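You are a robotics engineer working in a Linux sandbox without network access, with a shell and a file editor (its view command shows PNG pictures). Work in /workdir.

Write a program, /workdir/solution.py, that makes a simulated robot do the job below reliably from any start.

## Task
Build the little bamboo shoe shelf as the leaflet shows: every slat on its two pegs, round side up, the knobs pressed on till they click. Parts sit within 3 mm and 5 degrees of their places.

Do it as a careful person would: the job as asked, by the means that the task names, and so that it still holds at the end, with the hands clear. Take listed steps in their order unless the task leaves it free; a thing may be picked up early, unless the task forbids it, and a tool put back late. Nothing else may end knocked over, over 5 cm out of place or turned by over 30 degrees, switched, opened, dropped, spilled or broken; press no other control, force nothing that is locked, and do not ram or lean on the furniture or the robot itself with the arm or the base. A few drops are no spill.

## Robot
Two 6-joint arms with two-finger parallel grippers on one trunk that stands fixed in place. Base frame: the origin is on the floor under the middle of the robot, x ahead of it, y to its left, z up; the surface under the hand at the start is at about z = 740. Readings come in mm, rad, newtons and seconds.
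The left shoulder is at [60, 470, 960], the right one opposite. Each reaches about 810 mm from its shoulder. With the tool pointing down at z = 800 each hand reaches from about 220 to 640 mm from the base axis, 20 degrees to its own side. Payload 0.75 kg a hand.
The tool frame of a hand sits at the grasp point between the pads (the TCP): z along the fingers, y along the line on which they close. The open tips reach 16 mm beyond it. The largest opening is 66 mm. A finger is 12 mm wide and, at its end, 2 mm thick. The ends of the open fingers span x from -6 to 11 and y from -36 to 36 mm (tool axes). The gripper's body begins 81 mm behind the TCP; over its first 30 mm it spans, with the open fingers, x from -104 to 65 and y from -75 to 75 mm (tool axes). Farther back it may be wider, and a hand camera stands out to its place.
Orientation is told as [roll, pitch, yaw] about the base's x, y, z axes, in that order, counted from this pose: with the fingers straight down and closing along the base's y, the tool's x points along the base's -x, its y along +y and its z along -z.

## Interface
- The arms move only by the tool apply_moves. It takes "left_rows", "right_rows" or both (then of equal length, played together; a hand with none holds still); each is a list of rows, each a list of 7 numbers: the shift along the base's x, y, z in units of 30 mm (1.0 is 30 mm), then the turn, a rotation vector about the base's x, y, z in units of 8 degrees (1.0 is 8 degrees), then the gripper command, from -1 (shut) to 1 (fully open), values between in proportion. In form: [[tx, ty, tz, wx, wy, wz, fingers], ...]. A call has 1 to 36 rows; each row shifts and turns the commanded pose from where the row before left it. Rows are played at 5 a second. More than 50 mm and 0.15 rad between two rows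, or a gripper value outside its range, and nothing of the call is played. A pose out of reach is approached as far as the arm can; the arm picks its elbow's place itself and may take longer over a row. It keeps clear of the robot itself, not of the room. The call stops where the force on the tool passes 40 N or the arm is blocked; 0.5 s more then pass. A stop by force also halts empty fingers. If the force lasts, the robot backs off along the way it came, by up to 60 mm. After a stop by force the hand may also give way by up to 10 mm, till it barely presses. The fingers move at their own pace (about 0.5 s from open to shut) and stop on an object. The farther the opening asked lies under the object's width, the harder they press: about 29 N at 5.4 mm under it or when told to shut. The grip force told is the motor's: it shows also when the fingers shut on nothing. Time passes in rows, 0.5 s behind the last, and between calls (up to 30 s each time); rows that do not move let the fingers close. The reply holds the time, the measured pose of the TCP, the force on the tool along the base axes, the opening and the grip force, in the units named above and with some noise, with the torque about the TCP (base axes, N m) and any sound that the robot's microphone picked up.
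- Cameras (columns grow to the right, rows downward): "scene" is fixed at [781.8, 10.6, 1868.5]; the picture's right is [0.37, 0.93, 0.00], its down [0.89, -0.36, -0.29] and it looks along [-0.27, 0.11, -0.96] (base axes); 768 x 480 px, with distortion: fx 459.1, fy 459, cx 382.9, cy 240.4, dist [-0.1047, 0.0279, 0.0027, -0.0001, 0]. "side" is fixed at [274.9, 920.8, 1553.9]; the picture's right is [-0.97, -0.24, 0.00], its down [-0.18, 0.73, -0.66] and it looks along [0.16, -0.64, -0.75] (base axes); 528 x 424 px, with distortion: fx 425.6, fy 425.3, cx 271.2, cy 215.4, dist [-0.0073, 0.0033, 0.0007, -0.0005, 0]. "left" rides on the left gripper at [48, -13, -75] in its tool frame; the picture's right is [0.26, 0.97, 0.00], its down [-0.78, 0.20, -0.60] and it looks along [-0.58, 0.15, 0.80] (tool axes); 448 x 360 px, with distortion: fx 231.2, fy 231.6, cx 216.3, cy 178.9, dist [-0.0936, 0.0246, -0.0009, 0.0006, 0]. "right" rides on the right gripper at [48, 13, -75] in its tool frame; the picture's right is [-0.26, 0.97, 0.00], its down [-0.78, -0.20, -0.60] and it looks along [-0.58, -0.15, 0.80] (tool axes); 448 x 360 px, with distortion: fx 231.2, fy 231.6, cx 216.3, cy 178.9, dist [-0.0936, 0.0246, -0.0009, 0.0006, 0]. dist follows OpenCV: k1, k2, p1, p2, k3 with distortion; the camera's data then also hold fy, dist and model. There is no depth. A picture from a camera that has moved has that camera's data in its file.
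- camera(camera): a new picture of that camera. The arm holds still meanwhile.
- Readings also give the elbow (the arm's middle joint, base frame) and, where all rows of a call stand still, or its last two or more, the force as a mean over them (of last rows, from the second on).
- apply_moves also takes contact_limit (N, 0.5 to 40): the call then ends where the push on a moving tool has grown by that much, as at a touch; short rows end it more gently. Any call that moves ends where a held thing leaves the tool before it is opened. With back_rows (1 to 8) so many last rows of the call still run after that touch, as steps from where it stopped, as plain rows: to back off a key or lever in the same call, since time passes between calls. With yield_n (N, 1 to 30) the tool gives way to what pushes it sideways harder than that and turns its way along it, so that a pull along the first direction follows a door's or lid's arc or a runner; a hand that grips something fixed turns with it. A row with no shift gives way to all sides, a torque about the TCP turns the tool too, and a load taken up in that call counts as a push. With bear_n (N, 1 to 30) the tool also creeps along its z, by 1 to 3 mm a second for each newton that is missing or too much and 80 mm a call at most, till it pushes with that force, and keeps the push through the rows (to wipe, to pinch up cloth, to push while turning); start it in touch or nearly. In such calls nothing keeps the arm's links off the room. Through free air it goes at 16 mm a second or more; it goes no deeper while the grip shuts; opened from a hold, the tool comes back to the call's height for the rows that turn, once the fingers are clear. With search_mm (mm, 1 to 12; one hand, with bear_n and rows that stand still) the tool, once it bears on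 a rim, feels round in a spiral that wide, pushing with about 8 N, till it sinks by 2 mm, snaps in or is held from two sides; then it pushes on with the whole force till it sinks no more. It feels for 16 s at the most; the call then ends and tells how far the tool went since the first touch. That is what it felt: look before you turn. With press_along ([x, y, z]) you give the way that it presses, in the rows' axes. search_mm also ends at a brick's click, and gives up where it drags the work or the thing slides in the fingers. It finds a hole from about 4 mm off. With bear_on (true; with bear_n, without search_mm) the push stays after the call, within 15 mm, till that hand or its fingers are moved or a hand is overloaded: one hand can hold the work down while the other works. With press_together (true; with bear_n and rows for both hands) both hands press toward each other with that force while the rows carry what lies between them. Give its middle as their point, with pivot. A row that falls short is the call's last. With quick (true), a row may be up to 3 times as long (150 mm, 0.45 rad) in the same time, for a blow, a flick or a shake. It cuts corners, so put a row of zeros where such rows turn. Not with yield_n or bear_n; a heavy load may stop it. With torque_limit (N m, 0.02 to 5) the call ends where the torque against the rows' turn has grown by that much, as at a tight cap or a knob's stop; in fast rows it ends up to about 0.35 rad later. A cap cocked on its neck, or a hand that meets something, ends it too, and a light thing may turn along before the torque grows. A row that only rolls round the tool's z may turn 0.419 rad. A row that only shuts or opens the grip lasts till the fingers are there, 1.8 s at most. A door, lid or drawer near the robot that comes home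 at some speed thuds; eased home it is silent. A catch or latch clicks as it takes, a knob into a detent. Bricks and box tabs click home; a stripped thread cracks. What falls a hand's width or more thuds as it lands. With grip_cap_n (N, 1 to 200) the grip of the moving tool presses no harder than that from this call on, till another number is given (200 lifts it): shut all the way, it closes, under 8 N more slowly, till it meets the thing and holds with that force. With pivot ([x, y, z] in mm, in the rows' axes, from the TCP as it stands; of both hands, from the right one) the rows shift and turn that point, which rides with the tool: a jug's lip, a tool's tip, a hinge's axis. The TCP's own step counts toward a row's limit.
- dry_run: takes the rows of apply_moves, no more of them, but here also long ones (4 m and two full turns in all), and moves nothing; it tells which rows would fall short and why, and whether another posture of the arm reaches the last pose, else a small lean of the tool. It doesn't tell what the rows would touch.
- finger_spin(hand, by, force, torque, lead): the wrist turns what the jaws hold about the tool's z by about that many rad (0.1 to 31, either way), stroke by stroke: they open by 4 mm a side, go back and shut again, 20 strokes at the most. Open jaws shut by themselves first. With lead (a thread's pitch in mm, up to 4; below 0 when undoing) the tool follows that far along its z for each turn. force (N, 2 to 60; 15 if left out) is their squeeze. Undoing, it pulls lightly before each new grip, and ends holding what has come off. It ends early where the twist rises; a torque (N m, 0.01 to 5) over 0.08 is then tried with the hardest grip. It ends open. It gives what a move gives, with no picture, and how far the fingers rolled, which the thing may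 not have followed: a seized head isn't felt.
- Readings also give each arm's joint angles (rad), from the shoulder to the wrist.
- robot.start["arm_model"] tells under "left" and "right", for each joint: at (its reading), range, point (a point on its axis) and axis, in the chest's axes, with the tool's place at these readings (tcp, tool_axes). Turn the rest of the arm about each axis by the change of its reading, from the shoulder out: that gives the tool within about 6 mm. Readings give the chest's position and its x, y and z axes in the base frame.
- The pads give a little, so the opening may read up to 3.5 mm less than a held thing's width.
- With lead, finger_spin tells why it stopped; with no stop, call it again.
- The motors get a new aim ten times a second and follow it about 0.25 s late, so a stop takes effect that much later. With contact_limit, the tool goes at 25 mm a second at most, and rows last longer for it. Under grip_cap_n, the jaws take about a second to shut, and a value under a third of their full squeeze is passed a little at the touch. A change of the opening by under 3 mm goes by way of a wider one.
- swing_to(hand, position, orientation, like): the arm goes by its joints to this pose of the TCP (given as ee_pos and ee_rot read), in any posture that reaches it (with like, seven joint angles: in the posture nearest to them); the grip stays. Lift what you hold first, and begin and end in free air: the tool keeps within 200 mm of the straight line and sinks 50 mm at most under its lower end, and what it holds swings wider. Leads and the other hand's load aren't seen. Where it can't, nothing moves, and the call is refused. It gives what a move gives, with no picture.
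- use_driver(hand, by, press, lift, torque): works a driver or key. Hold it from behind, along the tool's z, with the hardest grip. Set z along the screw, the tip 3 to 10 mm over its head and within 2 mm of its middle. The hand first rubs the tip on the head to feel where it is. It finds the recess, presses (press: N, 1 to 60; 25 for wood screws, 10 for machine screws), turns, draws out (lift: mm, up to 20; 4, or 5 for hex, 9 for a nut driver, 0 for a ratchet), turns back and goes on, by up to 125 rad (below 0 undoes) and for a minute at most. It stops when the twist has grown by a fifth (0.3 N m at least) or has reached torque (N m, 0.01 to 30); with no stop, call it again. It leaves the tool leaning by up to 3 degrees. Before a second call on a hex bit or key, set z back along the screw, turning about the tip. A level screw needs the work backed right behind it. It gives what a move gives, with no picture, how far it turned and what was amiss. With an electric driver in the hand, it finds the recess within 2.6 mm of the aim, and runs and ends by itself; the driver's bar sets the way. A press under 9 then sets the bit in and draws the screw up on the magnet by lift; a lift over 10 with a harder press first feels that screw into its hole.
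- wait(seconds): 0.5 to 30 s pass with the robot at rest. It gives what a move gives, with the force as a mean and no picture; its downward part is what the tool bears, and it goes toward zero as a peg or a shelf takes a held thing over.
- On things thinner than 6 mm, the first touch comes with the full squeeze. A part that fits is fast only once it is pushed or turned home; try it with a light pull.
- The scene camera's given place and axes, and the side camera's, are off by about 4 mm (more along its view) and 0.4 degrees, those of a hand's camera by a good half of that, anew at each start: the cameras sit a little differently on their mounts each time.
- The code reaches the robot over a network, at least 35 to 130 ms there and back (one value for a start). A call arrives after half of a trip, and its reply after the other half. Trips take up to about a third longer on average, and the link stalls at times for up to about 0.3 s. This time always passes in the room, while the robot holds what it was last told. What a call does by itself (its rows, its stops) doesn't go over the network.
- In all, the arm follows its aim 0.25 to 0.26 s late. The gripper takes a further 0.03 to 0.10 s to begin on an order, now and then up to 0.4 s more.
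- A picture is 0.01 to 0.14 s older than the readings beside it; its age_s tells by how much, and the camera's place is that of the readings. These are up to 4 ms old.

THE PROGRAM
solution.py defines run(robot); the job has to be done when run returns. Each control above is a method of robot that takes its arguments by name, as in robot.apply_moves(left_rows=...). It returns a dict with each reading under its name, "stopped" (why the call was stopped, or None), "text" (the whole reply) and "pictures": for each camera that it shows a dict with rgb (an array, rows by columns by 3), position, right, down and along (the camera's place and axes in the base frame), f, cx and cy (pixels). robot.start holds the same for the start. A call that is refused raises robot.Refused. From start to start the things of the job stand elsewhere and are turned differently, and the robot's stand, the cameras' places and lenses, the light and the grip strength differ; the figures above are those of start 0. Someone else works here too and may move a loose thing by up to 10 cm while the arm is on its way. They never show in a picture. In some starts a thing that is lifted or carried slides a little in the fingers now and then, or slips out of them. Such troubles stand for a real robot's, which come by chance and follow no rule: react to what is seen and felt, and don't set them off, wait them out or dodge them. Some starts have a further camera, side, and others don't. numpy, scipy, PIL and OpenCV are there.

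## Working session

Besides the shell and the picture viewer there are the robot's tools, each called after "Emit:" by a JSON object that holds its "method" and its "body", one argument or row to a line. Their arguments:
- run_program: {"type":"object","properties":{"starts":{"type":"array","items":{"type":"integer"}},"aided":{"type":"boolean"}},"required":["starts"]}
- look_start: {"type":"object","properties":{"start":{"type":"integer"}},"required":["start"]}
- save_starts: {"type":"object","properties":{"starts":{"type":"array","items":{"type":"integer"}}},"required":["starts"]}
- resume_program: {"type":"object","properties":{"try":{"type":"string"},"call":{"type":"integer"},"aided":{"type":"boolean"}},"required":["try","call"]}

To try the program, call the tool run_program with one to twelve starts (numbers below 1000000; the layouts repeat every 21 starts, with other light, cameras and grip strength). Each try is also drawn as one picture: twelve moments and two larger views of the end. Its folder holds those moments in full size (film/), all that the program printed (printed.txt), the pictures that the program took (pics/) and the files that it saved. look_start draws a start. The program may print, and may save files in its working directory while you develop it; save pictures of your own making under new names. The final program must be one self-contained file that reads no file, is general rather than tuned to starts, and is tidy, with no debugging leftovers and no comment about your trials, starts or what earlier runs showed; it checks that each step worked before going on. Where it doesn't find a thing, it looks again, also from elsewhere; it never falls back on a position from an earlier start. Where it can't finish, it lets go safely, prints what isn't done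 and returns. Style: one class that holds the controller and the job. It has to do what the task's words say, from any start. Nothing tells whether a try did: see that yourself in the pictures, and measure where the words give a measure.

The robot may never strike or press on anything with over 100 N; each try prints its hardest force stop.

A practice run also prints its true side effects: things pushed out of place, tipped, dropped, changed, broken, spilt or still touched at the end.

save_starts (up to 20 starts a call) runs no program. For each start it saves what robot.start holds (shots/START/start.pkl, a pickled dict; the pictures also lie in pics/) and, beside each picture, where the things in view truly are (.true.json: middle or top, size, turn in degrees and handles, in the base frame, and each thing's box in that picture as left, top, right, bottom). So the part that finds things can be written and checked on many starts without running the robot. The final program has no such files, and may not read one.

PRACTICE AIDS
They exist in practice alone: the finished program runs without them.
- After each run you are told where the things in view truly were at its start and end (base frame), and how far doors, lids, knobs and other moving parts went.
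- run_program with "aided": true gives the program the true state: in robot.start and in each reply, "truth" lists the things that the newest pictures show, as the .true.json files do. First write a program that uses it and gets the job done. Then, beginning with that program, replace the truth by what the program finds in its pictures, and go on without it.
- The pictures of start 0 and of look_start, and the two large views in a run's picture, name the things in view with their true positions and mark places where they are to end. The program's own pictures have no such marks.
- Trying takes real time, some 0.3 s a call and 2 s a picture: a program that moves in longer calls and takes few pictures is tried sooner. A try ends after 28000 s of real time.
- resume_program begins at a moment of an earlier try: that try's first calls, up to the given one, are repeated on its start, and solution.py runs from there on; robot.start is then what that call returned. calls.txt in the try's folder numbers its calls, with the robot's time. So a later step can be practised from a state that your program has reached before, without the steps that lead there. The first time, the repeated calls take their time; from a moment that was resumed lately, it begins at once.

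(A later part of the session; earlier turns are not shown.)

```bash
cd /workdir; cat > lib0.py <<'E'
import numpy as np, pickle, time, os
from scipy.spatial.transform import Rotation as Rot
R0=np.diag([-1.,1,-1])
def rot(rpy): return Rot.from_euler('xyz',rpy).as_matrix()@R0
class B:
    def __init__(s,robot):
        s.r=robot; s.last=robot.start; s.log=[]
        s.cmd={h:[np.array(robot.start[h+'_ee_pos'],float),rot(robot.start[h+'_ee_rot'])] for h in('left','right')}
        s.g={h:min(1,robot.start[h+'_opening']/33-1) for h in('left','right')}
    def rec(s,tag,rep):
        s.last=rep; s.log.append((tag,rep)); return rep
    def pose(s,h): return np.array(s.last[h+'_ee_pos']),rot(s.last[h+'_ee_rot'])
    def go(s,h,p,rpy=None,g=None,step=30,hold=2,**kw):
        p0,Ra=s.cmd[h]; p=np.array(p,float); Rb=Ra if rpy is None else rot(np.radians(rpy))
        if g is not None: s.g[h]=g
        w=Rot.from_matrix(Rb@Ra.T).as_rotvec()
        n=int(max(1,np.ceil(np.linalg.norm(p-p0)/step),np.ceil(np.linalg.norm(w)/0.13)))
        rows=[[*((p-p0)/n/30),*(np.degrees(w)/n/8),s.g[h]]]*n+[[0]*6+[s.g[h]]]*hold
        rows=[[float(x) for x in r] for r in rows]
        t=time.time()
        for i in range(0,len(rows),36):
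            rep=s.rec('go',s.r.apply_moves(**{h+'_rows':rows[i:i+36]},**kw))
        s.cmd[h]=[p,Rb]
        q,Q=s.pose(h)
        print(h,'cmd',p.round(1),rpy,'err',(q-p).round(1),np.degrees(Rot.from_matrix(Q@Rb.T).as_rotvec()).round(2),'F',rep[h+'_ft_force'],'open',rep[h+'_opening'],rep[h+'_finger_force'],rep['stopped'],'t',rep['time_s'],'real %.1f'%(time.time()-t),list(rep.get('pictures',{})))
        return rep
    def cam(s,c):
        t=time.time(); rep=s.rec('cam',s.r.camera(camera=c)); print('cam',c,'real %.1f'%(time.time()-t)); return rep
    def save(s): pickle.dump(s.log,open('log.pkl','wb'))
E
cat lib0.py > solution.py; cat >> solution.py <<'E'
def run(robot):
    print(os.getcwd(), os.listdir('.'), os.path.exists('/workdir/lib0.py'), os.cpu_count())
    print([a for a in dir(robot) if not a.startswith('__')])
    b=B(robot)
    r=b.go('left',b.cmd['left'][0]); print(r['text']); print(r.keys())
    b.go('left',b.cmd['left'][0]); b.go('left',b.cmd['left'][0])
    b.go('right',[280,-330,1000],[0,0,0])
    for p,a in [([340,130,980],[0,0,0]),([340,200,880],[0,0,0]),([340,130,830],[0,0,0]),([350,250,815],[0,0,0]),([400,130,900],[0,0,-90]),([400,130,900],[0,0,60]),([320,340,800],[0,0,0]),([300,340,800],[0,20,0]),([400,400,960],[0,0,0]),([370,400,850],[0,-20,0])]:
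        b.go('left',p,a); r=b.cam('left')
    print(r['text'])
    b.go('left',[370,400,1000],[0,0,0])
    b.go('left',[250,600,1000],[0,0,0])
    for p,a in [([340,100,980],[0,0,0]),([340,50,850],[0,0,0]),([480,-80,830],[0,0,0]),([530,-80,800],[0,0,0]),([500,-80,780],[0,-25,0]),([330,-100,800],[0,0,0])]:
        b.go('right',p,a); r=b.cam('right')
    b.go('right',[330,-100,800],[0,0,0],g=-0.3); b.cam('right')
    b.go('right',[330,-100,800],[0,0,0],g=-1); b.cam('right')
    b.go('right',[330,-300,1000],[0,0,0],g=1); r=b.cam('scene')
    print(r.get('truth'))
    b.save()
E
```

```text
(no output)
```

Emit:
{"method": "run_program", "body": {
  "starts": [0],
  "aided": true
}}

```text
start 0: the program ran to its end; ended at 59 s after 44 calls; force stops 0; side effects: none; picture: runs/004_start0/film.png
truly, at the start (base frame, mm): shelf frame middle [436.0, 130.0, 763.0], turned -93.0 degrees; bamboo slat middle [347.0, 336.0, 744.0], turned -90.0 degrees; bamboo slat middle [361.0, -69.0, 744.0], turned -90.0 degrees; bamboo slat middle [343.0, 394.0, 744.0], turned -90.0 degrees; bamboo slat middle [412.0, -116.0, 744.0], turned -95.0 degrees; bamboo slat middle [363.0, 438.0, 744.0], turned -93.0 degrees; bamboo slat middle [336.0, -183.0, 744.0], turned -94.0 degrees; bamboo slat middle [358.0, 511.0, 744.0], turned -85.0 degrees; bamboo slat middle [672.0, -222.0, 744.0], turned 43.0 degrees; bamboo slat middle [352.0, 590.0, 744.0], turned 80.0 degrees; bamboo slat middle [473.0, -290.0, 744.0], turned -84.0 degrees; top rail middle [300.0, 139.0, 755.0], turned -88.0 degrees; top rail middle [594.0, 300.0, 755.0], turned 91.0 degrees; bamboo post middle [513.0, 549.0, 829.0], turned -92.0 degrees; bamboo post middle [510.0, 493.0, 829.0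], turned -92.0 degrees; bamboo post middle [508.0, 437.0, 829.0], turned -92.0 degrees
truly, at the end (base frame, mm): shelf frame middle [436.0, 130.0, 763.0], turned -93.0 degrees; bamboo slat middle [347.0, 336.0, 744.0], turned -90.0 degrees; bamboo slat middle [361.0, -69.0, 744.0], turned -90.0 degrees; bamboo slat middle [343.0, 394.0, 744.0], turned -90.0 degrees; bamboo slat middle [412.0, -116.0, 744.0], turned -95.0 degrees; bamboo slat middle [363.0, 438.0, 744.0], turned -93.0 degrees; bamboo slat middle [336.0, -183.0, 744.0], turned -94.0 degrees; bamboo slat middle [358.0, 511.0, 744.0], turned -85.0 degrees; bamboo slat middle [672.0, -222.0, 744.0], turned 43.0 degrees; bamboo slat middle [352.0, 590.0, 744.0], turned 80.0 degrees; bamboo slat middle [473.0, -290.0, 744.0], turned -84.0 degrees; top rail middle [300.0, 139.0, 755.0], turned -88.0 degrees; top rail middle [594.0, 300.0, 755.0], turned 91.0 degrees; bamboo post middle [513.0, 549.0, 829.0], turned -92.0 degrees; bamboo post middle [510.0, 493.0, 829.0], turned -92.0 degrees; bamboo post middle [508.0, 437.0, 829.0], turned -92.0 degrees
.18] F [4.7, 5.4, -5.0] open 0.0 22.0 None t 55.2 real 1.2 []
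cam right real 1.7
right cmd [ 330. -300. 1000.] [0, 0, 0] err [-12.9 -73.7   1.3] [ 0.29  1.2  -0.12] F [0.3, 1.5, -6.2] open 65.6 0.0 None t 58.4 real 2.6 []
cam scene real 1.8
[{'name': 'shelf frame', 'centre': [436.0, 130.0, 763.0], 'size': [324.0, 190.0, 46.0], 'yaw': -93.0, 'tilt': 0, 'foot_top_z': [740.0, 786.0]}, {'name': 'bamboo slat', 'centre': [347.0, 336.0, 744.0], 'size': [23.0, 170.0, 9.0], 'yaw': -90.0, 'tilt': 0, 'foot_top_z': [740.0, 749.0]}, {'name': 'bamboo slat', 'centre': [361.0, -69.0, 744.0], 'size': [23.0, 170.0, 9.0], 'yaw': -90.0, 'tilt': 0, 'foot_top_z': [740.0, 749.0]}, {'name': 'bamboo slat', 'centre': [343.0, 394.0, 744.0], 'size': [23.0, 170.0, 9.0], 'yaw': -90.0, 'tilt': 0, 'foot_top_z': [740.0, 749.0]}, {'name': 'bamboo slat', 'centre': [412.0, -116.0, 744.0], 'size': [23.0, 170.0, 9.0], 'yaw': -95.0, 'tilt': 0, 'foot_top_z': [740.0, 749.0]}, {'name': 'bamboo slat', 'centre': [363.0, 438.0, 744.0], 'size': [23.0, 170.0, 9.0], 'yaw': -93.0, 'tilt': 0, 'foot_top_z': [740.0, 749.0]}, {'name': 'bamboo slat', 'centre': [336.0, -183.0, 744.0], 'size': [23.0, 170.0, 9.0], 'yaw': -94.0, 'tilt': 0, 'foot_top_z': [740.0, 749.0]}, {'name': 'bamboo slat', 'centre': [358.0, 511.0, 744.0], 'size': [23.0, 170.0, 9.0], 'yaw': -85.0, 'tilt': 0, 'foot_top_z': [740.0, 749.0]}, {'name': 'bamboo slat', 'centre': [672.0, -222.0, 744.0], 'size': [23.0, 170.0, 9.0], 'yaw': 43.0, 'tilt': 0, 'foot_top_z': [740.0, 749.0]}, {'name': 'bamboo slat', 'centre': [352.0, 590.0, 744.0], 'size': [23.0, 170.0, 9.0], 'yaw': 80.0, 'tilt': 0, 'foot_top_z': [740.0, 749.0]}, {'name': 'bamboo slat', 'centre': [473.0, -290.0, 744.0], 'size': [23.0, 170.0, 9.0], 'yaw': -84.0, 'tilt': 0, 'foot_top_z': [740.0, 749.0]}, {'name': 'top rail', 'centre': [300.0, 139.0, 755.0], 'size': [324.0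, 28.0, 30.0], 'yaw': -88.0, 'tilt': 0, 'foot_top_z': [740.0, 770.0]}, {'name': 'top rail', 'centre': [594.0, 300.0, 755.0], 'size': [324.0, 28.0, 30.0], 'yaw': 91.0, 'tilt': 0, 'foot_top_z': [740.0, 770.0]}, {'name': 'bamboo post', 'centre': [513.0, 549.0, 829.0], 'size': [23.0, 24.0, 164.0], 'yaw': -92.0, 'tilt': 0, 'foot_top_z': [747.0, 911.0]}, {'name': 'bamboo post', 'centre': [510.0, 493.0, 829.0], 'size': [23.0, 24.0, 164.0], 'yaw': -92.0, 'tilt': 0, 'foot_top_z': [747.0, 911.0]}, {'name': 'bamboo post', 'centre': [508.0, 437.0, 829.0], 'size': [23.0, 24.0, 164.0], 'yaw': -92.0, 'tilt': 0, 'foot_top_z': [747.0, 911.0]}]
```

```bash
cd /workdir; ls runs/004_start0 runs/004_start0/pics | head -70; cut -c1-260 runs/004_start0/printed.txt | head -120; head -5 runs/004_start0/calls.txt | cut -c1-300
```

```text
runs/004_start0:
calls.txt
film
film.png
log.pkl
pics
printed.txt
solution.py

runs/004_start0/pics:
000_left.json
000_left.png
000_right.json
000_right.png
000_scene.json
000_scene.png
000_side.json
000_side.png
007_left.json
007_left.png
009_left.json
009_left.png
012_left.json
012_left.png
014_left.json
014_left.png
017_left.json
017_left.png
020_left.json
020_left.png
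022_left.json
022_left.png
024_left.json
024_left.png
027_left.json
027_left.png
029_left.json
029_left.png
034_right.json
034_right.png
037_right.json
037_right.png
039_right.json
039_right.png
041_right.json
041_right.png
044_right.json
044_right.png
046_right.json
046_right.png
048_right.json
048_right.png
051_right.json
051_right.png
053_scene.json
053_scene.png
/workdir/runs/004_start0 ['.link', 'solution.py', 'printed.txt', 'pics'] True 2
['Refused', '_answer', '_n', 'start']
left cmd [ 347.   233.4 1093.1] None err [-0.1  0.1 -0.1] [ 0.    0.06 -0.  ] F [2.6, -2.3, 3.6] open 66.1 0.1 None t 1.2 real 1.2 []
time_s: 1.2
left_ee_pos: [346.9, 233.5, 1093.0]
left_ee_rot: [0.007, 0.01, 0.0]
left_ft_force: [2.6, -2.3, 3.6]
left_mean force: [2.48, -2.43, 2.69]
left_torque: [0.19, 0.12, -0.02]
left_opening: 66.1
left_finger_force: 0.1
left_joint angles: [0.688, 0.058, 0.0, 1.391, 0.002, 1.705, 0.688]
left_elbow: [118.6, 419.7, 1254.6]
right_ee_pos: [280.5, -75.5, 1056.7]
right_ee_rot: [-0.01, 0.005, 0.0]
right_ft_force: [1.4, 3.2, 3.5]
right_mean force: [1.3, 3.0, 2.51]
right_torque: [-0.29, 0.08, -0.02]
right_opening: 66.1
right_finger_force: 0.0
right_joint angles: [1.061, 0.339, 0.0, 1.121, 0.0, 1.693, 1.059]
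right_elbow: [134.3, -331.0, 1224.8]
left joints allow a turn about the tool's z of: [3.665, -2.269]
chest position: [-0.1, -0.1, 960.1]
chest axes: [[1.0, 0.0, 0.0], [0.0, 1.0, 0.0], [0.0, 0.0, 1.0]]
dict_keys(['stopped', 'text', 'time_s', 'left_ee_pos', 'left_ee_rot', 'left_ft_force', 'left_mean force', 'left_torque', 'left_opening', 'left_finger_force', 'left_joint angles', 'left_elbow', 'right_ee_pos', 'right_ee_rot', 'right_ft_force', 'right_mean force
left cmd [ 347.   233.4 1093.1] None err [-0.1  0.1 -0.2] [ 0.    0.06 -0.  ] F [2.9, -1.8, 2.8] open 66.1 0.0 None t 2.5 real 1.1 []
left cmd [ 347.   233.4 1093.1] None err [-0.1  0.1 -0.3] [ 0.    0.06 -0.  ] F [2.5, -1.8, 2.1] open 66.1 0.0 None t 3.7 real 1.1 []
right cmd [ 280. -330. 1000.] [0, 0, 0] err [ 0.3 -0.5  3.8] [0.   0.52 0.  ] F [7.6, 5.9, 2.9] open 66.1 0.0 None t 6.5 real 1.9 []
left cmd [340. 130. 980.] [0, 0, 0] err [-1.1  1.1  5.8] [-0.29 -0.4  -0.  ] F [1.9, -2.0, 4.8] open 66.1 0.1 None t 8.7 real 2.8 []
cam left real 1.0
left cmd [340. 200. 880.] [0, 0, 0] err [-3.5  1.4 -4.9] [ 0.69  0.51 -0.12] F [7.1, -8.5, -0.9] open 66.1 0.0 None t 10.9 real 2.0 []
cam left real 1.0
left cmd [340. 130. 830.] [0, 0, 0] err [-4.4  5.7  1.5] [ 0.06 -0.11  0.  ] F [-6.3, 8.1, 1.4] open 66.1 0.2 None t 12.6 real 1.2 []
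cam left real 1.3
left cmd [350. 250. 815.] [0, 0, 0] err [-6.6  2.8 -5.6] [ 0.52  0.69 -0.12] F [8.4, -7.7, -3.8] open 66.1 0.1 None t 14.8 real 2.0 []
cam left real 1.1
left cmd [400. 130. 900.] [0, 0, -90] err [-3.6  3.9  0.3] [-0.29  1.43  0.39] F [-9.1, 10.1, -0.7] open 66.1 0.0 None t 18.6 real 3.5 []
cam left real 1.7
left cmd [400. 130. 900.] [0, 0, 60] err [-3.9  4.8 -2.9] [ 1.33 -0.11 -0.12] F [-6.8, 6.4, -2.4] open 66.1 0.0 None t 23.9 real 4.5 []
cam left real 1.6
left cmd [320. 340. 800.] [0, 0, 0] err [-5.8  4.4 -1.6] [ 0.12  0.97 -0.23] F [8.4, -4.2, -5.7] open 66.1 0.1 None t 26.9 real 2.4 []
cam left real 1.0
left cmd [300. 340. 800.] [0, 20, 0] err [-6.5  3.1  5. ] [-0.49 -0.58  0.06] F [-8.2, 3.2, 1.8] open 66.1 0.0 None t 28.8 real 1.4 []
cam left real 1.0
left cmd [400. 400. 960.] [0, 0, 0] err [-5.1  1.  -9.2] [-0.4   1.78 -0.28] F [-0.2, -0.9, -6.1] open 66.1 0.0 None t 31.4 real 1.9 []
cam left real 1.5
left cmd [370. 400. 850.] [0, -20, 0] err [-1.2  2.5  3.7] [-0.48 -0.28 -0.29] F [3.7, 0.4, 3.4] open 66.1 0.1 None t 33.4 real 1.7 []
cam left real 1.1
taken
left cmd [ 370.  400. 1000.] [0, 0, 0] err [-3.9  2.9 -0.7] [-0.4   0.23 -0.29] F [-5.6, 2.0, -5.0] open 66.1 0.0 None t 35.5 real 1.7 []
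left cmd [ 250.  600. 1000.] [0, 0, 0] err [0.2 1.6 1.3] [-1.2   0.12 -0.4 ] F [6.7, 3.6, 1.0] open 66.1 0.1 None t 38.2 real 1.9 []
right cmd [340. 100. 980.] [0, 0, 0] err [-11.9 -74.9   4.9] [ 0.11 -0.17  0.  ] F [-2.3, -6.9, -0.1] open 66.1 0.0 None t 41.4 real 3.5 []
cam right real 1.0
right cmd [340.  50. 850.] [0, 0, 0] err [-14.4 -78.5 -11. ] [-1.49  0.8   0.01] F [8.5, 15.0, -2.2] open 66.1 0.1 None t 43.7 real 1.9 []
cam right real 1.4
right cmd [480. -80. 830.] [0, 0, 0] err [-15.7 -75.3   4.9] [0.17 0.23 0.11] F [-11.2, -6.8, 1.5] open 66.1 0.0 None t 46.3 real 1.8 []
cam right real 1.0
right cmd [530. -80. 800.] [0, 0, 0] err [-16.8 -74.4   4.9] [0.4  0.   0.11] F [-13.7, -9.4, 0.6] open 66.1 0.1 None t 47.8 real 1.0 []
cam right real 0.8
right cmd [500. -80. 780.] [0, -25, 0] err [-17.1 -80.9 -11.2] [-1.11  1.44  0.42] F [9.3, 7.9, -5.6] open 66.1 0.1 None t 49.8 real 1.7 []
cam right real 1.6
right cmd [ 330. -100.  800.] [0, 0, 0] err [-13.7 -78.7  -2.3] [-0.63  0.57 -0.05] F [7.3, 7.3, -6.4] open 66.1 0.0 None t 52.1 real 2.2 []
cam right real 1.2
right cmd [ 330. -100.  800.] [0, 0, 0] err [-15.1 -79.3  -1.7] [-0.63  0.69 -0.17] F [7.3, 6.7, -5.0] open 23.2 0.1 None t 53.7 real 1.2 []
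cam right real 1.0
right cmd [ 330. -100.  800.] [0, 0, 0] err [-15.6 -79.2  -1.6] [-0.52  0.8   0.18] F [4.7, 5.4, -5.0] open 0.0 22.0 None t 55.2 real 1.2 []
cam right real 1.7
right cmd [ 330. -300. 1000.] [0, 0, 0] err [-12.9 -73.7   1.3] [ 0.29  1.2  -0.12] F [0.3, 1.5, -6.2] open 65.6 0.0 None t 58.4 real 2.6 []
cam scene real 1.8
[{'name': 'shelf frame', 'centre': [436.0, 130.0, 763.0], 'size': [324.0, 190.0, 46.0], 'yaw': -93.0, 'tilt': 0, 'foot_top_z': [740.0, 786.0]}, {'name': 'bamboo slat', 'centre': [347.0, 336.0, 744.0], 'size': [23.0, 170.0, 9.0], 'yaw': -90.0, 'tilt': 0, 'foot_
1 1.2 s apply_moves
2 2.5 s apply_moves
3 3.7 s apply_moves
4 6.5 s apply_moves
5 8.7 s apply_moves
```

```bash
cd /workdir; cat > mont.py <<'E'
import cv2,sys,numpy as np,os
def mont(files,out,cols=3,sc=1.0,flip=True):
    ims=[]
    for f in files:
        im=cv2.imread(f) if isinstance(f,str) else f
        if flip and im.shape[1]==448: im=im[::-1,::-1]
        im=cv2.resize(im,(int(448*sc),int(360*sc)),interpolation=cv2.INTER_CUBIC if sc>1 else cv2.INTER_AREA)
        if isinstance(f,str): cv2.putText(im,os.path.basename(f)[:-4],(4,14),0,0.45,(0,255,255),1)
        ims.append(im)
    while len(ims)%cols: ims.append(np.zeros_like(ims[0]))
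    cv2.imwrite(out,np.vstack([np.hstack(ims[i:i+cols]) for i in range(0,len(ims),cols)]))
if __name__=='__main__':
    import glob
    d=sys.argv[1]; cols=int(sys.argv[2]); sc=float(sys.argv[3])
    fs=[sorted(glob.glob(f'{d}/pics/{int(n):03d}_*.png'))[0] for n in sys.argv[4:]]
    mont(fs,'v/a.png',cols,sc)
E
python3 mont.py runs/004_start0 3 1.2 9 12 14 17 22 24 27 29 48
```

```text
(no output)
```

View /workdir/v/a.png

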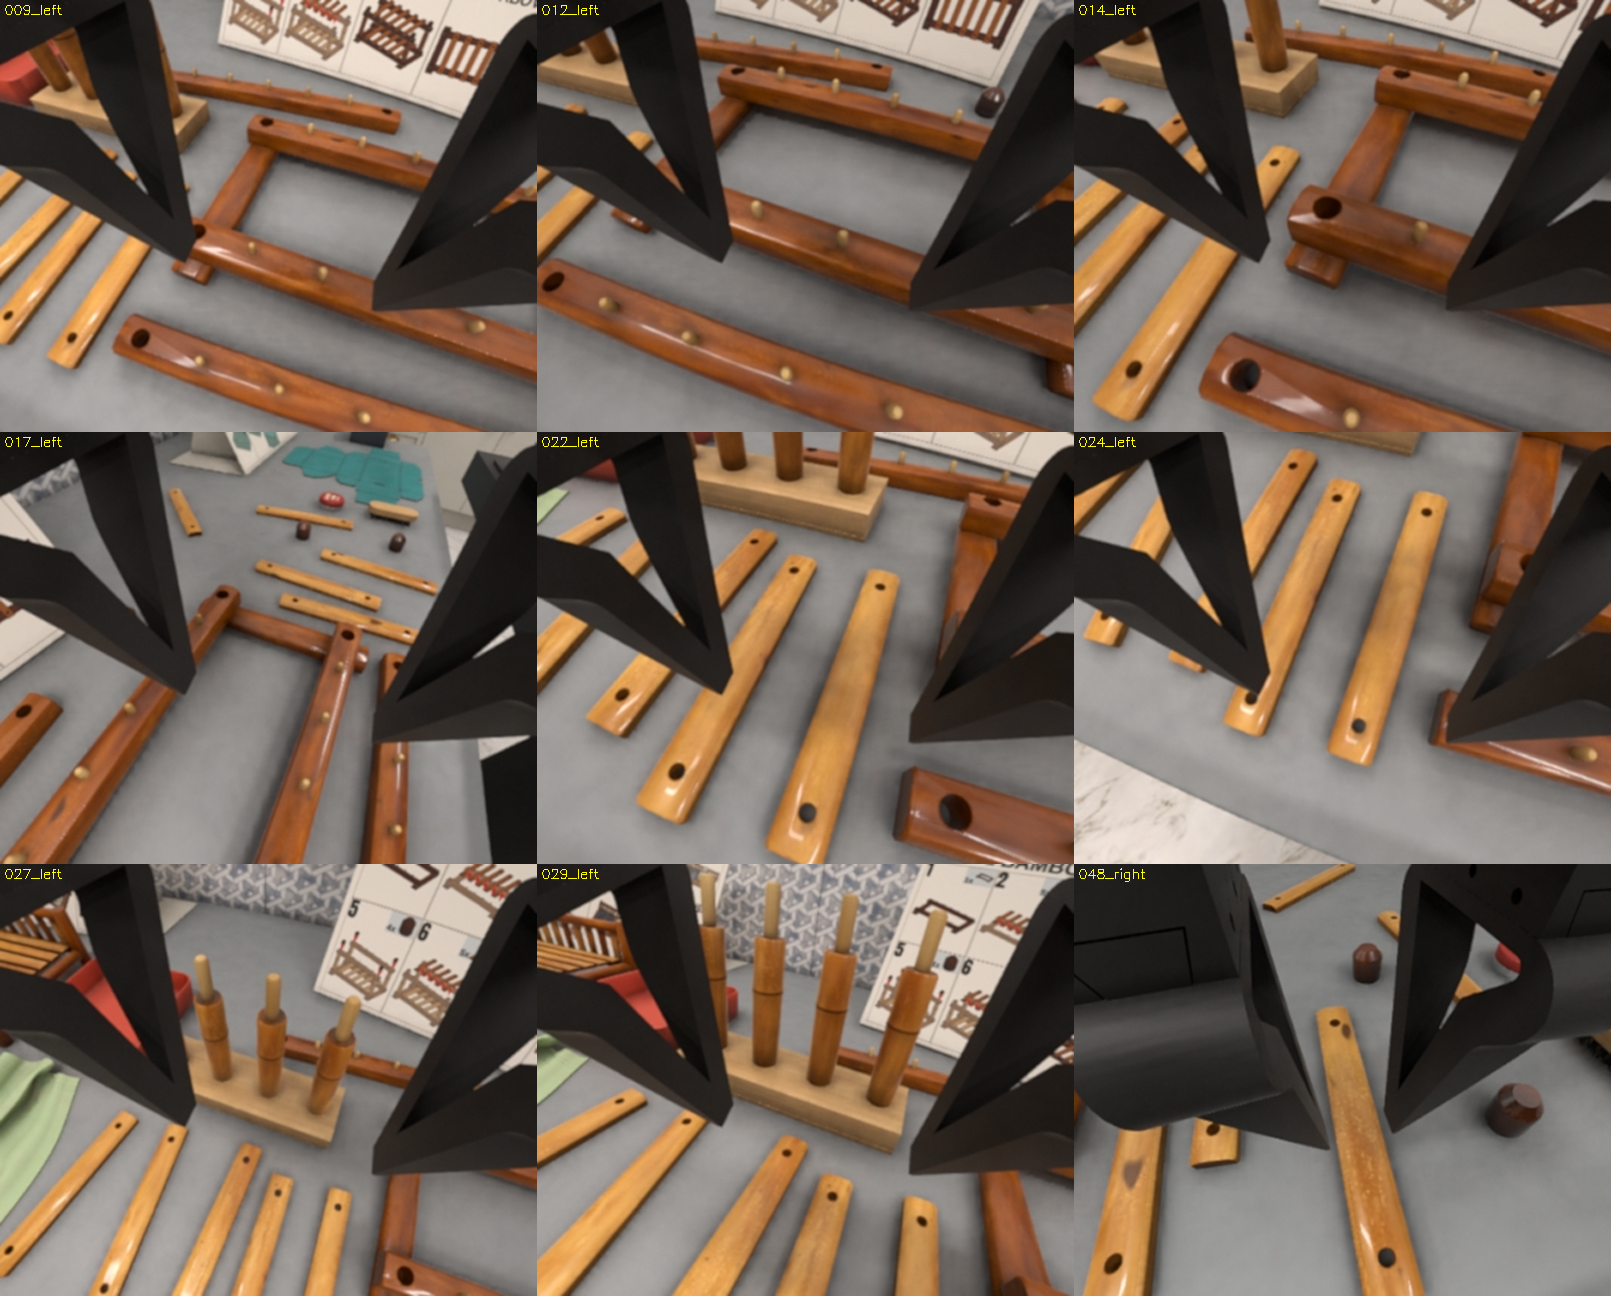

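```bash
cd /workdir; cat > vis.py <<'E'
import numpy as np, cv2, pickle, json
from scipy.spatial.transform import Rotation as Rot
R0=np.diag([-1.,1,-1])
def rot(rpy): return Rot.from_euler('xyz',rpy).as_matrix()@R0
def T(R=np.eye(3),p=(0,0,0)):
    M=np.eye(4); M[:3,:3]=R; M[:3,3]=p; return M
def Rz(a): return Rot.from_euler('z',a,degrees=True).as_matrix()
def ap(M,P): return np.asarray(P,float)@M[:3,:3].T+M[:3,3]
def ex(v): return T(Rot.from_rotvec(v[3:]).as_matrix(),v[:3])
def lg(M): return np.r_[M[:3,3],Rot.from_matrix(M[:3,:3]).as_rotvec()]
inv=np.linalg.inv
def campose(p):
    R=np.c_[p['right'],p['down'],p['along']]; u,_,v=np.linalg.svd(R); return T(u@v,p['position'])
def proj(p,C,P):
    q=ap(inv(C),P); x=q[...,0]/q[...,2]; y=q[...,1]/q[...,2]; k1,k2,p1,p2,k3=p['dist']; r=x*x+y*y
    g=1+k1*r+k2*r*r+k3*r**3
    return np.stack([p['f']*(x*g+2*p1*x*y+p2*(r+2*x*x))+p['cx'],p['fy']*(y*g+p1*(r+2*y*y)+2*p2*x*y)+p['cy']],-1)
def tool(rep,h): return T(rot(rep[h+'_ee_rot']),rep[h+'_ee_pos'])
def pics(run):
    out=[]
    for tag,rep in pickle.load(open(run+'/log.pkl','rb')):
        if tag=='cam':
            for c,p in rep['pictures'].items(): out.append((c,p,rep))
    return out
E
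cat > t1.py <<'E'
from vis import *; from mont import mont
P=pics('runs/004_start0')
F=T(Rz(-3),(436,130,740))
pts=[(sx*70,sy*144,36) for sx in(-1,1) for sy in(-1,1)]+[(sx*70,k*48,46) for sx in(-1,1) for k in range(-2,3)]
ims=[]
for c,p,rep in P[:6]:
    im=p['rgb'][:,:,::-1].copy()
    for u in proj(p,campose(p),ap(F,pts)): cv2.circle(im,tuple(int(round(x)) for x in u),2,(0,255,0),-1)
    ims.append(im)
for c,p,rep in P[:-1]:
    print(c,lg(inv(tool(rep,c))@campose(p)).round(3),p['age_s'])
mont(ims,'v/a.png',3,1.0)
E
python3 t1.py
```

```text
Traceback (most recent call last):
  File "/workdir/t1.py", line 11, in <module>
    print(c,lg(inv(tool(rep,c))@campose(p)).round(3),p['age_s'])
                   ~~~~^^^^^^^
  File "/workdir/vis.py", line 18, in tool
    def tool(rep,h): return T(rot(rep[h+'_ee_rot']),rep[h+'_ee_pos'])
                                  ~~~^^^^^^^^^^^^^
KeyError: 'left_ee_rot'
```

View /workdir/v/a.png

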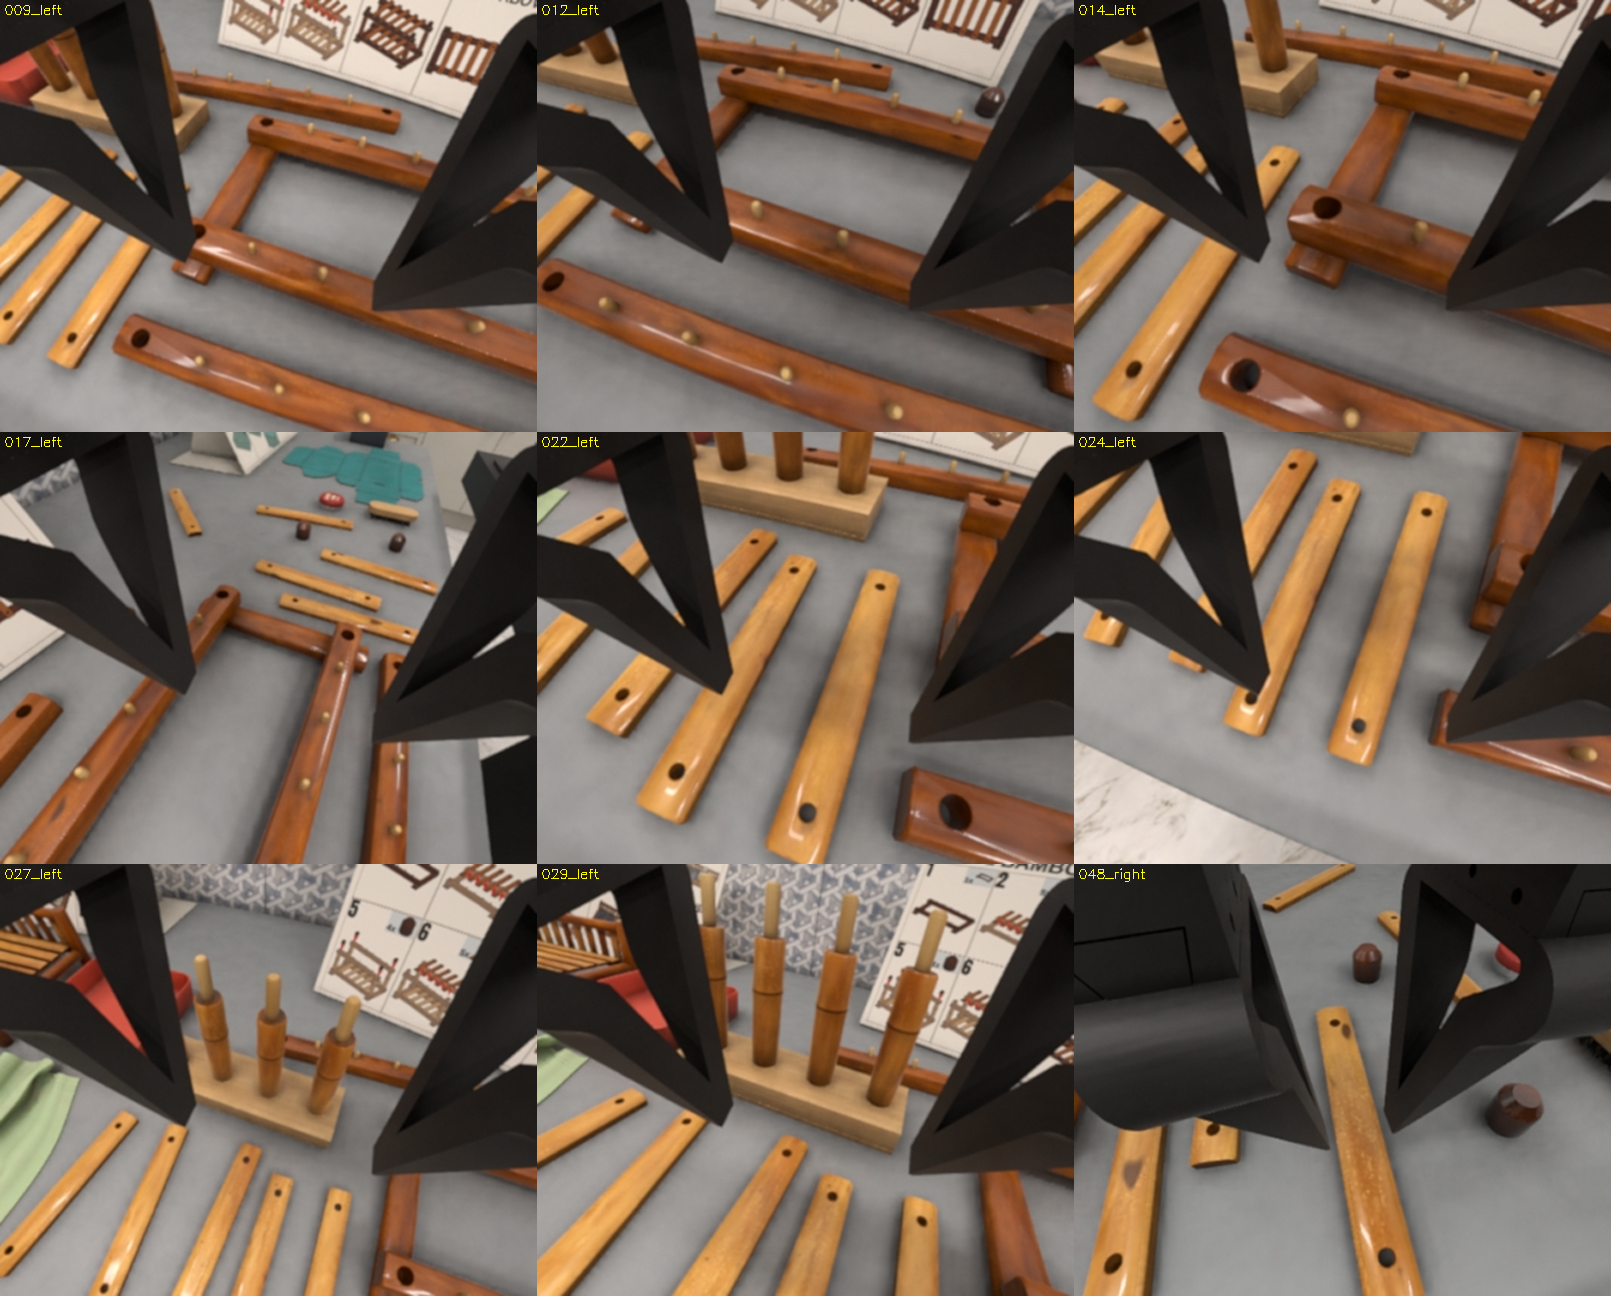

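```bash
cd /workdir; python3 - <<'E'
import re
s=open('vis.py').read()
s=s.replace("""        if tag=='cam':
            for c,p in rep['pictures'].items(): out.append((c,p,rep))
""","""        if tag=='cam':
            for c,p in rep['pictures'].items(): out.append((c,p,last))
        else: last=rep
""")
open('vis.py','w').write(s)
import pickle
L=pickle.load(open('runs/004_start0/log.pkl','rb'))
print([ (k,v) for k,v in L[5][1].items() if k not in('pictures','truth')])
E
rm v/a.png; python3 t1.py
```

```text
[('stopped', None), ('text', 'taken'), ('taken', '')]
left [ 46.678 -12.273 -74.668  -0.542  -0.419   1.264] 0.036
left [ 46.946 -12.398 -74.635  -0.542  -0.419   1.264] 0.045
left [ 46.151 -12.325 -74.805  -0.542  -0.417   1.264] 0.046
left [ 46.475 -12.118 -74.86   -0.543  -0.418   1.265] 0.031
left [ 47.895 -11.737 -74.47   -0.541  -0.418   1.266] 0.045
left [ 46.78  -13.775 -74.94   -0.545  -0.417   1.265] 0.029
left [ 46.93  -12.433 -74.938  -0.543  -0.419   1.265] 0.022
left [ 46.191 -12.115 -75.327  -0.542  -0.415   1.265] 0.032
left [ 46.692 -12.247 -75.005  -0.543  -0.418   1.265] 0.036
left [ 46.929 -12.411 -74.485  -0.544  -0.419   1.263] 0.022
right [ 47.066  13.456 -78.015  -0.46   -0.578   1.762] 0.042
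right [ 47.151  13.252 -75.117  -0.448  -0.583   1.759] 0.027
right [ 47.176  13.119 -75.173  -0.449  -0.583   1.76 ] 0.045
right [ 46.775  13.319 -75.009  -0.447  -0.582   1.76 ] 0.033
right [ 46.936  13.2   -74.746  -0.448  -0.581   1.759] 0.043
right [ 46.968  13.326 -75.285  -0.447  -0.583   1.761] 0.018
right [ 46.947  13.135 -75.291  -0.447  -0.582   1.761] 0.049
right [ 47.113  13.163 -75.069  -0.447  -0.583   1.76 ] 0.027
```

View /workdir/v/a.png

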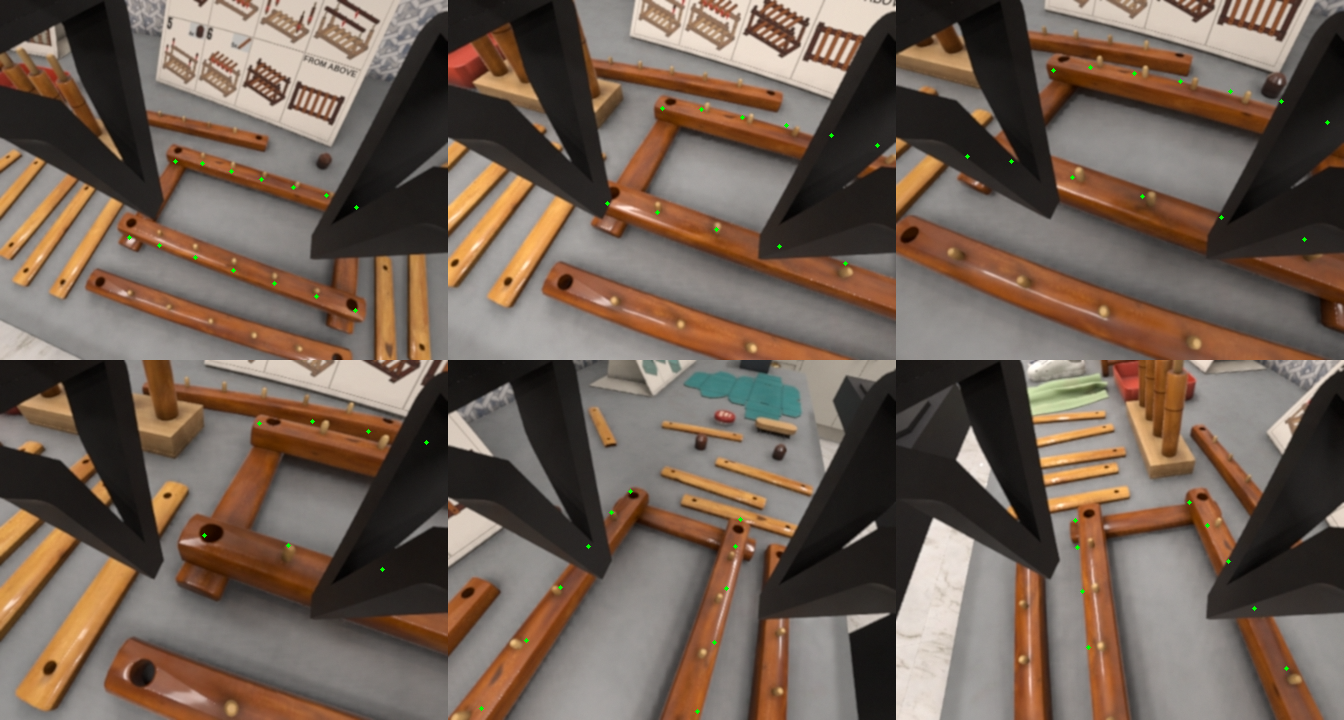

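```bash
cd /workdir; cat >> vis.py <<'E'
J6=[0,1,3,4,5,6]
class Kin:
    def __init__(s,start,h):
        m=start['arm_model'][h]; c=np.array([0,0,960.])
        s.at=np.array(m['at'])[J6]; s.pt=np.array(m['point'])[J6]+c; s.ax=np.array(m['axis'])[J6]; s.ax/=np.linalg.norm(s.ax,axis=1)[:,None]
        u,_,v=np.linalg.svd(np.array(m['tool_axes']).T); s.M=T(u@v,np.array(m['tcp'])+c); s.rng=np.array(m['range'])[J6]
    def chain(s,q):
        M=np.eye(4); P=[];A=[]
        for p,a,d in zip(s.pt,s.ax,q-s.at):
            P.append(ap(M,p)); A.append(M[:3,:3]@a)
            R=Rot.from_rotvec(a*d).as_matrix(); M=M@T(R,p-R@p)
        return M@s.M,np.array(P),np.array(A)
    def fk(s,q): return s.chain(q)[0]
    def jac(s,q):
        M,P,A=s.chain(q); return M,np.r_[np.cross(A,M[:3,3]-P).T,A.T]
    def ik(s,X,q):
        q=np.array(q,float)
        for i in range(50):
            M,J=s.jac(q); e=diff(X,M); d=np.linalg.lstsq(J,e,rcond=None)[0]; q+=d/max(1,np.abs(d).max()/0.3)
            if np.abs(d).max()<1e-7: break
        return q
def diff(A,B): return np.r_[A[:3,3]-B[:3,3],Rot.from_matrix(A[:3,:3]@B[:3,:3].T).as_rotvec()]
def jq(rep,h): return np.array(rep[h+'_joint angles'])[J6]
E
cat > t2.py <<'E'
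from vis import *
np.set_printoptions(suppress=True,linewidth=200,precision=2)
st=pickle.load(open('shots/0/start.pkl','rb'))
P=pics('runs/004_start0')
for c,p,rep in P[:-1:2]:
    k=Kin(st,c); q=jq(rep,c); d=diff(tool(rep,c),k.fk(q)); print(c,q,d[:3],np.degrees(d[3:]))
for h in('left','right'):
    k=Kin(st,h); M,Pp,A=k.chain(np.zeros(6)); print(M,Pp,A,sep='\n')
E
python3 t2.py
```

```text
left [ 0.88  0.28  1.44 -0.    1.41  0.88] [-0.16 -0.04  0.46] [-0.01  0.01 -0.03]
left [ 0.88  0.46  1.72 -0.    0.96  0.88] [-0.51 -0.28 -0.05] [-0.01 -0.01  0.02]
left [ 0.78  0.49  1.41  0.02  1.26 -0.79] [0.24 0.08 0.38] [-0.01  0.05 -0.03]
left [0.46 0.19 2.34 0.01 0.63 0.44] [-0.13  0.4  -0.15] [0.04 0.09 0.05]
left [0.2  0.03 1.91 0.01 1.23 0.18] [ 0.2  -0.24  0.2 ] [ 0.   -0.08 -0.03]
right [ 1.07  0.96  0.27 -0.    1.91  1.07] [-0.12  0.14 -0.1 ] [-0.02  0.07 -0.04]
right [0.66 0.69 1.29 0.01 1.16 0.65] [-0.03 -0.22 -0.58] [-0.06  0.15 -0.07]
right [ 0.74  0.7   1.59 -0.51  0.61  1.11] [0.07 0.54 0.51] [ 0.   -0.05  0.04]
right [0.85 0.42 1.93 0.   0.81 0.85] [ 0.05  0.05 -0.03] [-0.01  0.03 -0.01]
[[   1.      0.     -0.    119.34]
 [  -0.      1.     -0.    469.99]
 [   0.      0.      1.   1759.69]
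 [   0.      0.      0.      1.  ]]
[[  60.    470.    912.  ]
 [  60.    470.    960.  ]
 [ 119.5   470.02 1259.98]
 [ 119.49  469.96 1460.05]
 [ 119.52  469.98 1559.98]
 [ 119.44  470.02 1664.69]]
[[ 0.  0. -1.]
 [-0.  1.  0.]
 [-0.  1. -0.]
 [ 0.  0. -1.]
 [-0.  1.  0.]
 [ 0.  0. -1.]]
[[   1.     -0.     -0.    119.42]
 [   0.      1.     -0.   -469.98]
 [   0.      0.      1.   1759.76]
 [   0.      0.      0.      1.  ]]
[[  60.   -470.    911.9 ]
 [  60.   -470.    960.  ]
 [ 119.51 -469.96 1260.01]
 [ 119.54 -469.98 1459.98]
 [ 119.51 -470.01 1560.04]
 [ 119.55 -470.02 1664.75]]
[[ 0.  0.  1.]
 [-0.  1.  0.]
 [-0.  1. -0.]
 [-0.  0.  1.]
 [-0.  1.  0.]
 [-0. -0.  1.]]
```

```bash
cd /workdir; python3 - <<'E'
s=open('lib0.py').read()
s=s.replace("s.cmd[h]=[p,Rb]\n","s.cmd[h]=[p,Rb]; rep['cmd']=(h,p,Rb)\n").replace("hold=2","hold=4")
open('lib0.py','w').write(s)
E
cat lib0.py > solution.py; cat >> solution.py <<'E'
def run(robot):
    b=B(robot); b.log.append(('start',robot.start))
    th=[t for t in robot.start['truth'] if t['name']=='shelf frame'][0]; c=np.array(th['centre'])
    rng=np.random.default_rng(1)
    b.go('right',[200,-640,1050],[0,0,0]); b.go('left',[200,640,1050],[0,0,0]); b.cam('scene'); b.cam('side')
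    for h,sy in(('left',1),('right',-1)):
        n=0
        while n<26:
            p=c+[rng.uniform(-170,20),rng.uniform(-170,170),rng.uniform(70,230)]
            if p[1]>c[1]+120 and p[0]>380: continue
            a=[rng.uniform(-10,10),rng.uniform(-25,15),rng.choice([0,0,-sy*45,-sy*90])+rng.uniform(-20,20)]
            if abs(a[2])>30 and (p[1]-c[1])*sy<0: continue
            R=rot(np.radians(a)); w=p-R[:,2]*200-[60,sy*470,960]
            if np.linalg.norm(w)>590: continue
            if n==0: b.go(h,[p[0],p[1],1000] if np.hypot(*w[:2])<520 else [300,sy*100,1000],[0,0,0],hold=0)
            b.go(h,p,a); b.cam(h); n+=1
        p=np.array([400,sy*100,850.])
        b.go(h,p,[0,0,0])
        for ax in range(3):
            for d in [2]*5+[-2]*10+[2]*5:
                p=p.copy(); p[ax]+=d; b.go(h,p,hold=2)
        b.go(h,[300,sy*100,1000],[0,0,0],hold=0); b.go(h,[200,sy*640,1050],[0,0,0])
    b.save()
E
```

```text
(no output)
```

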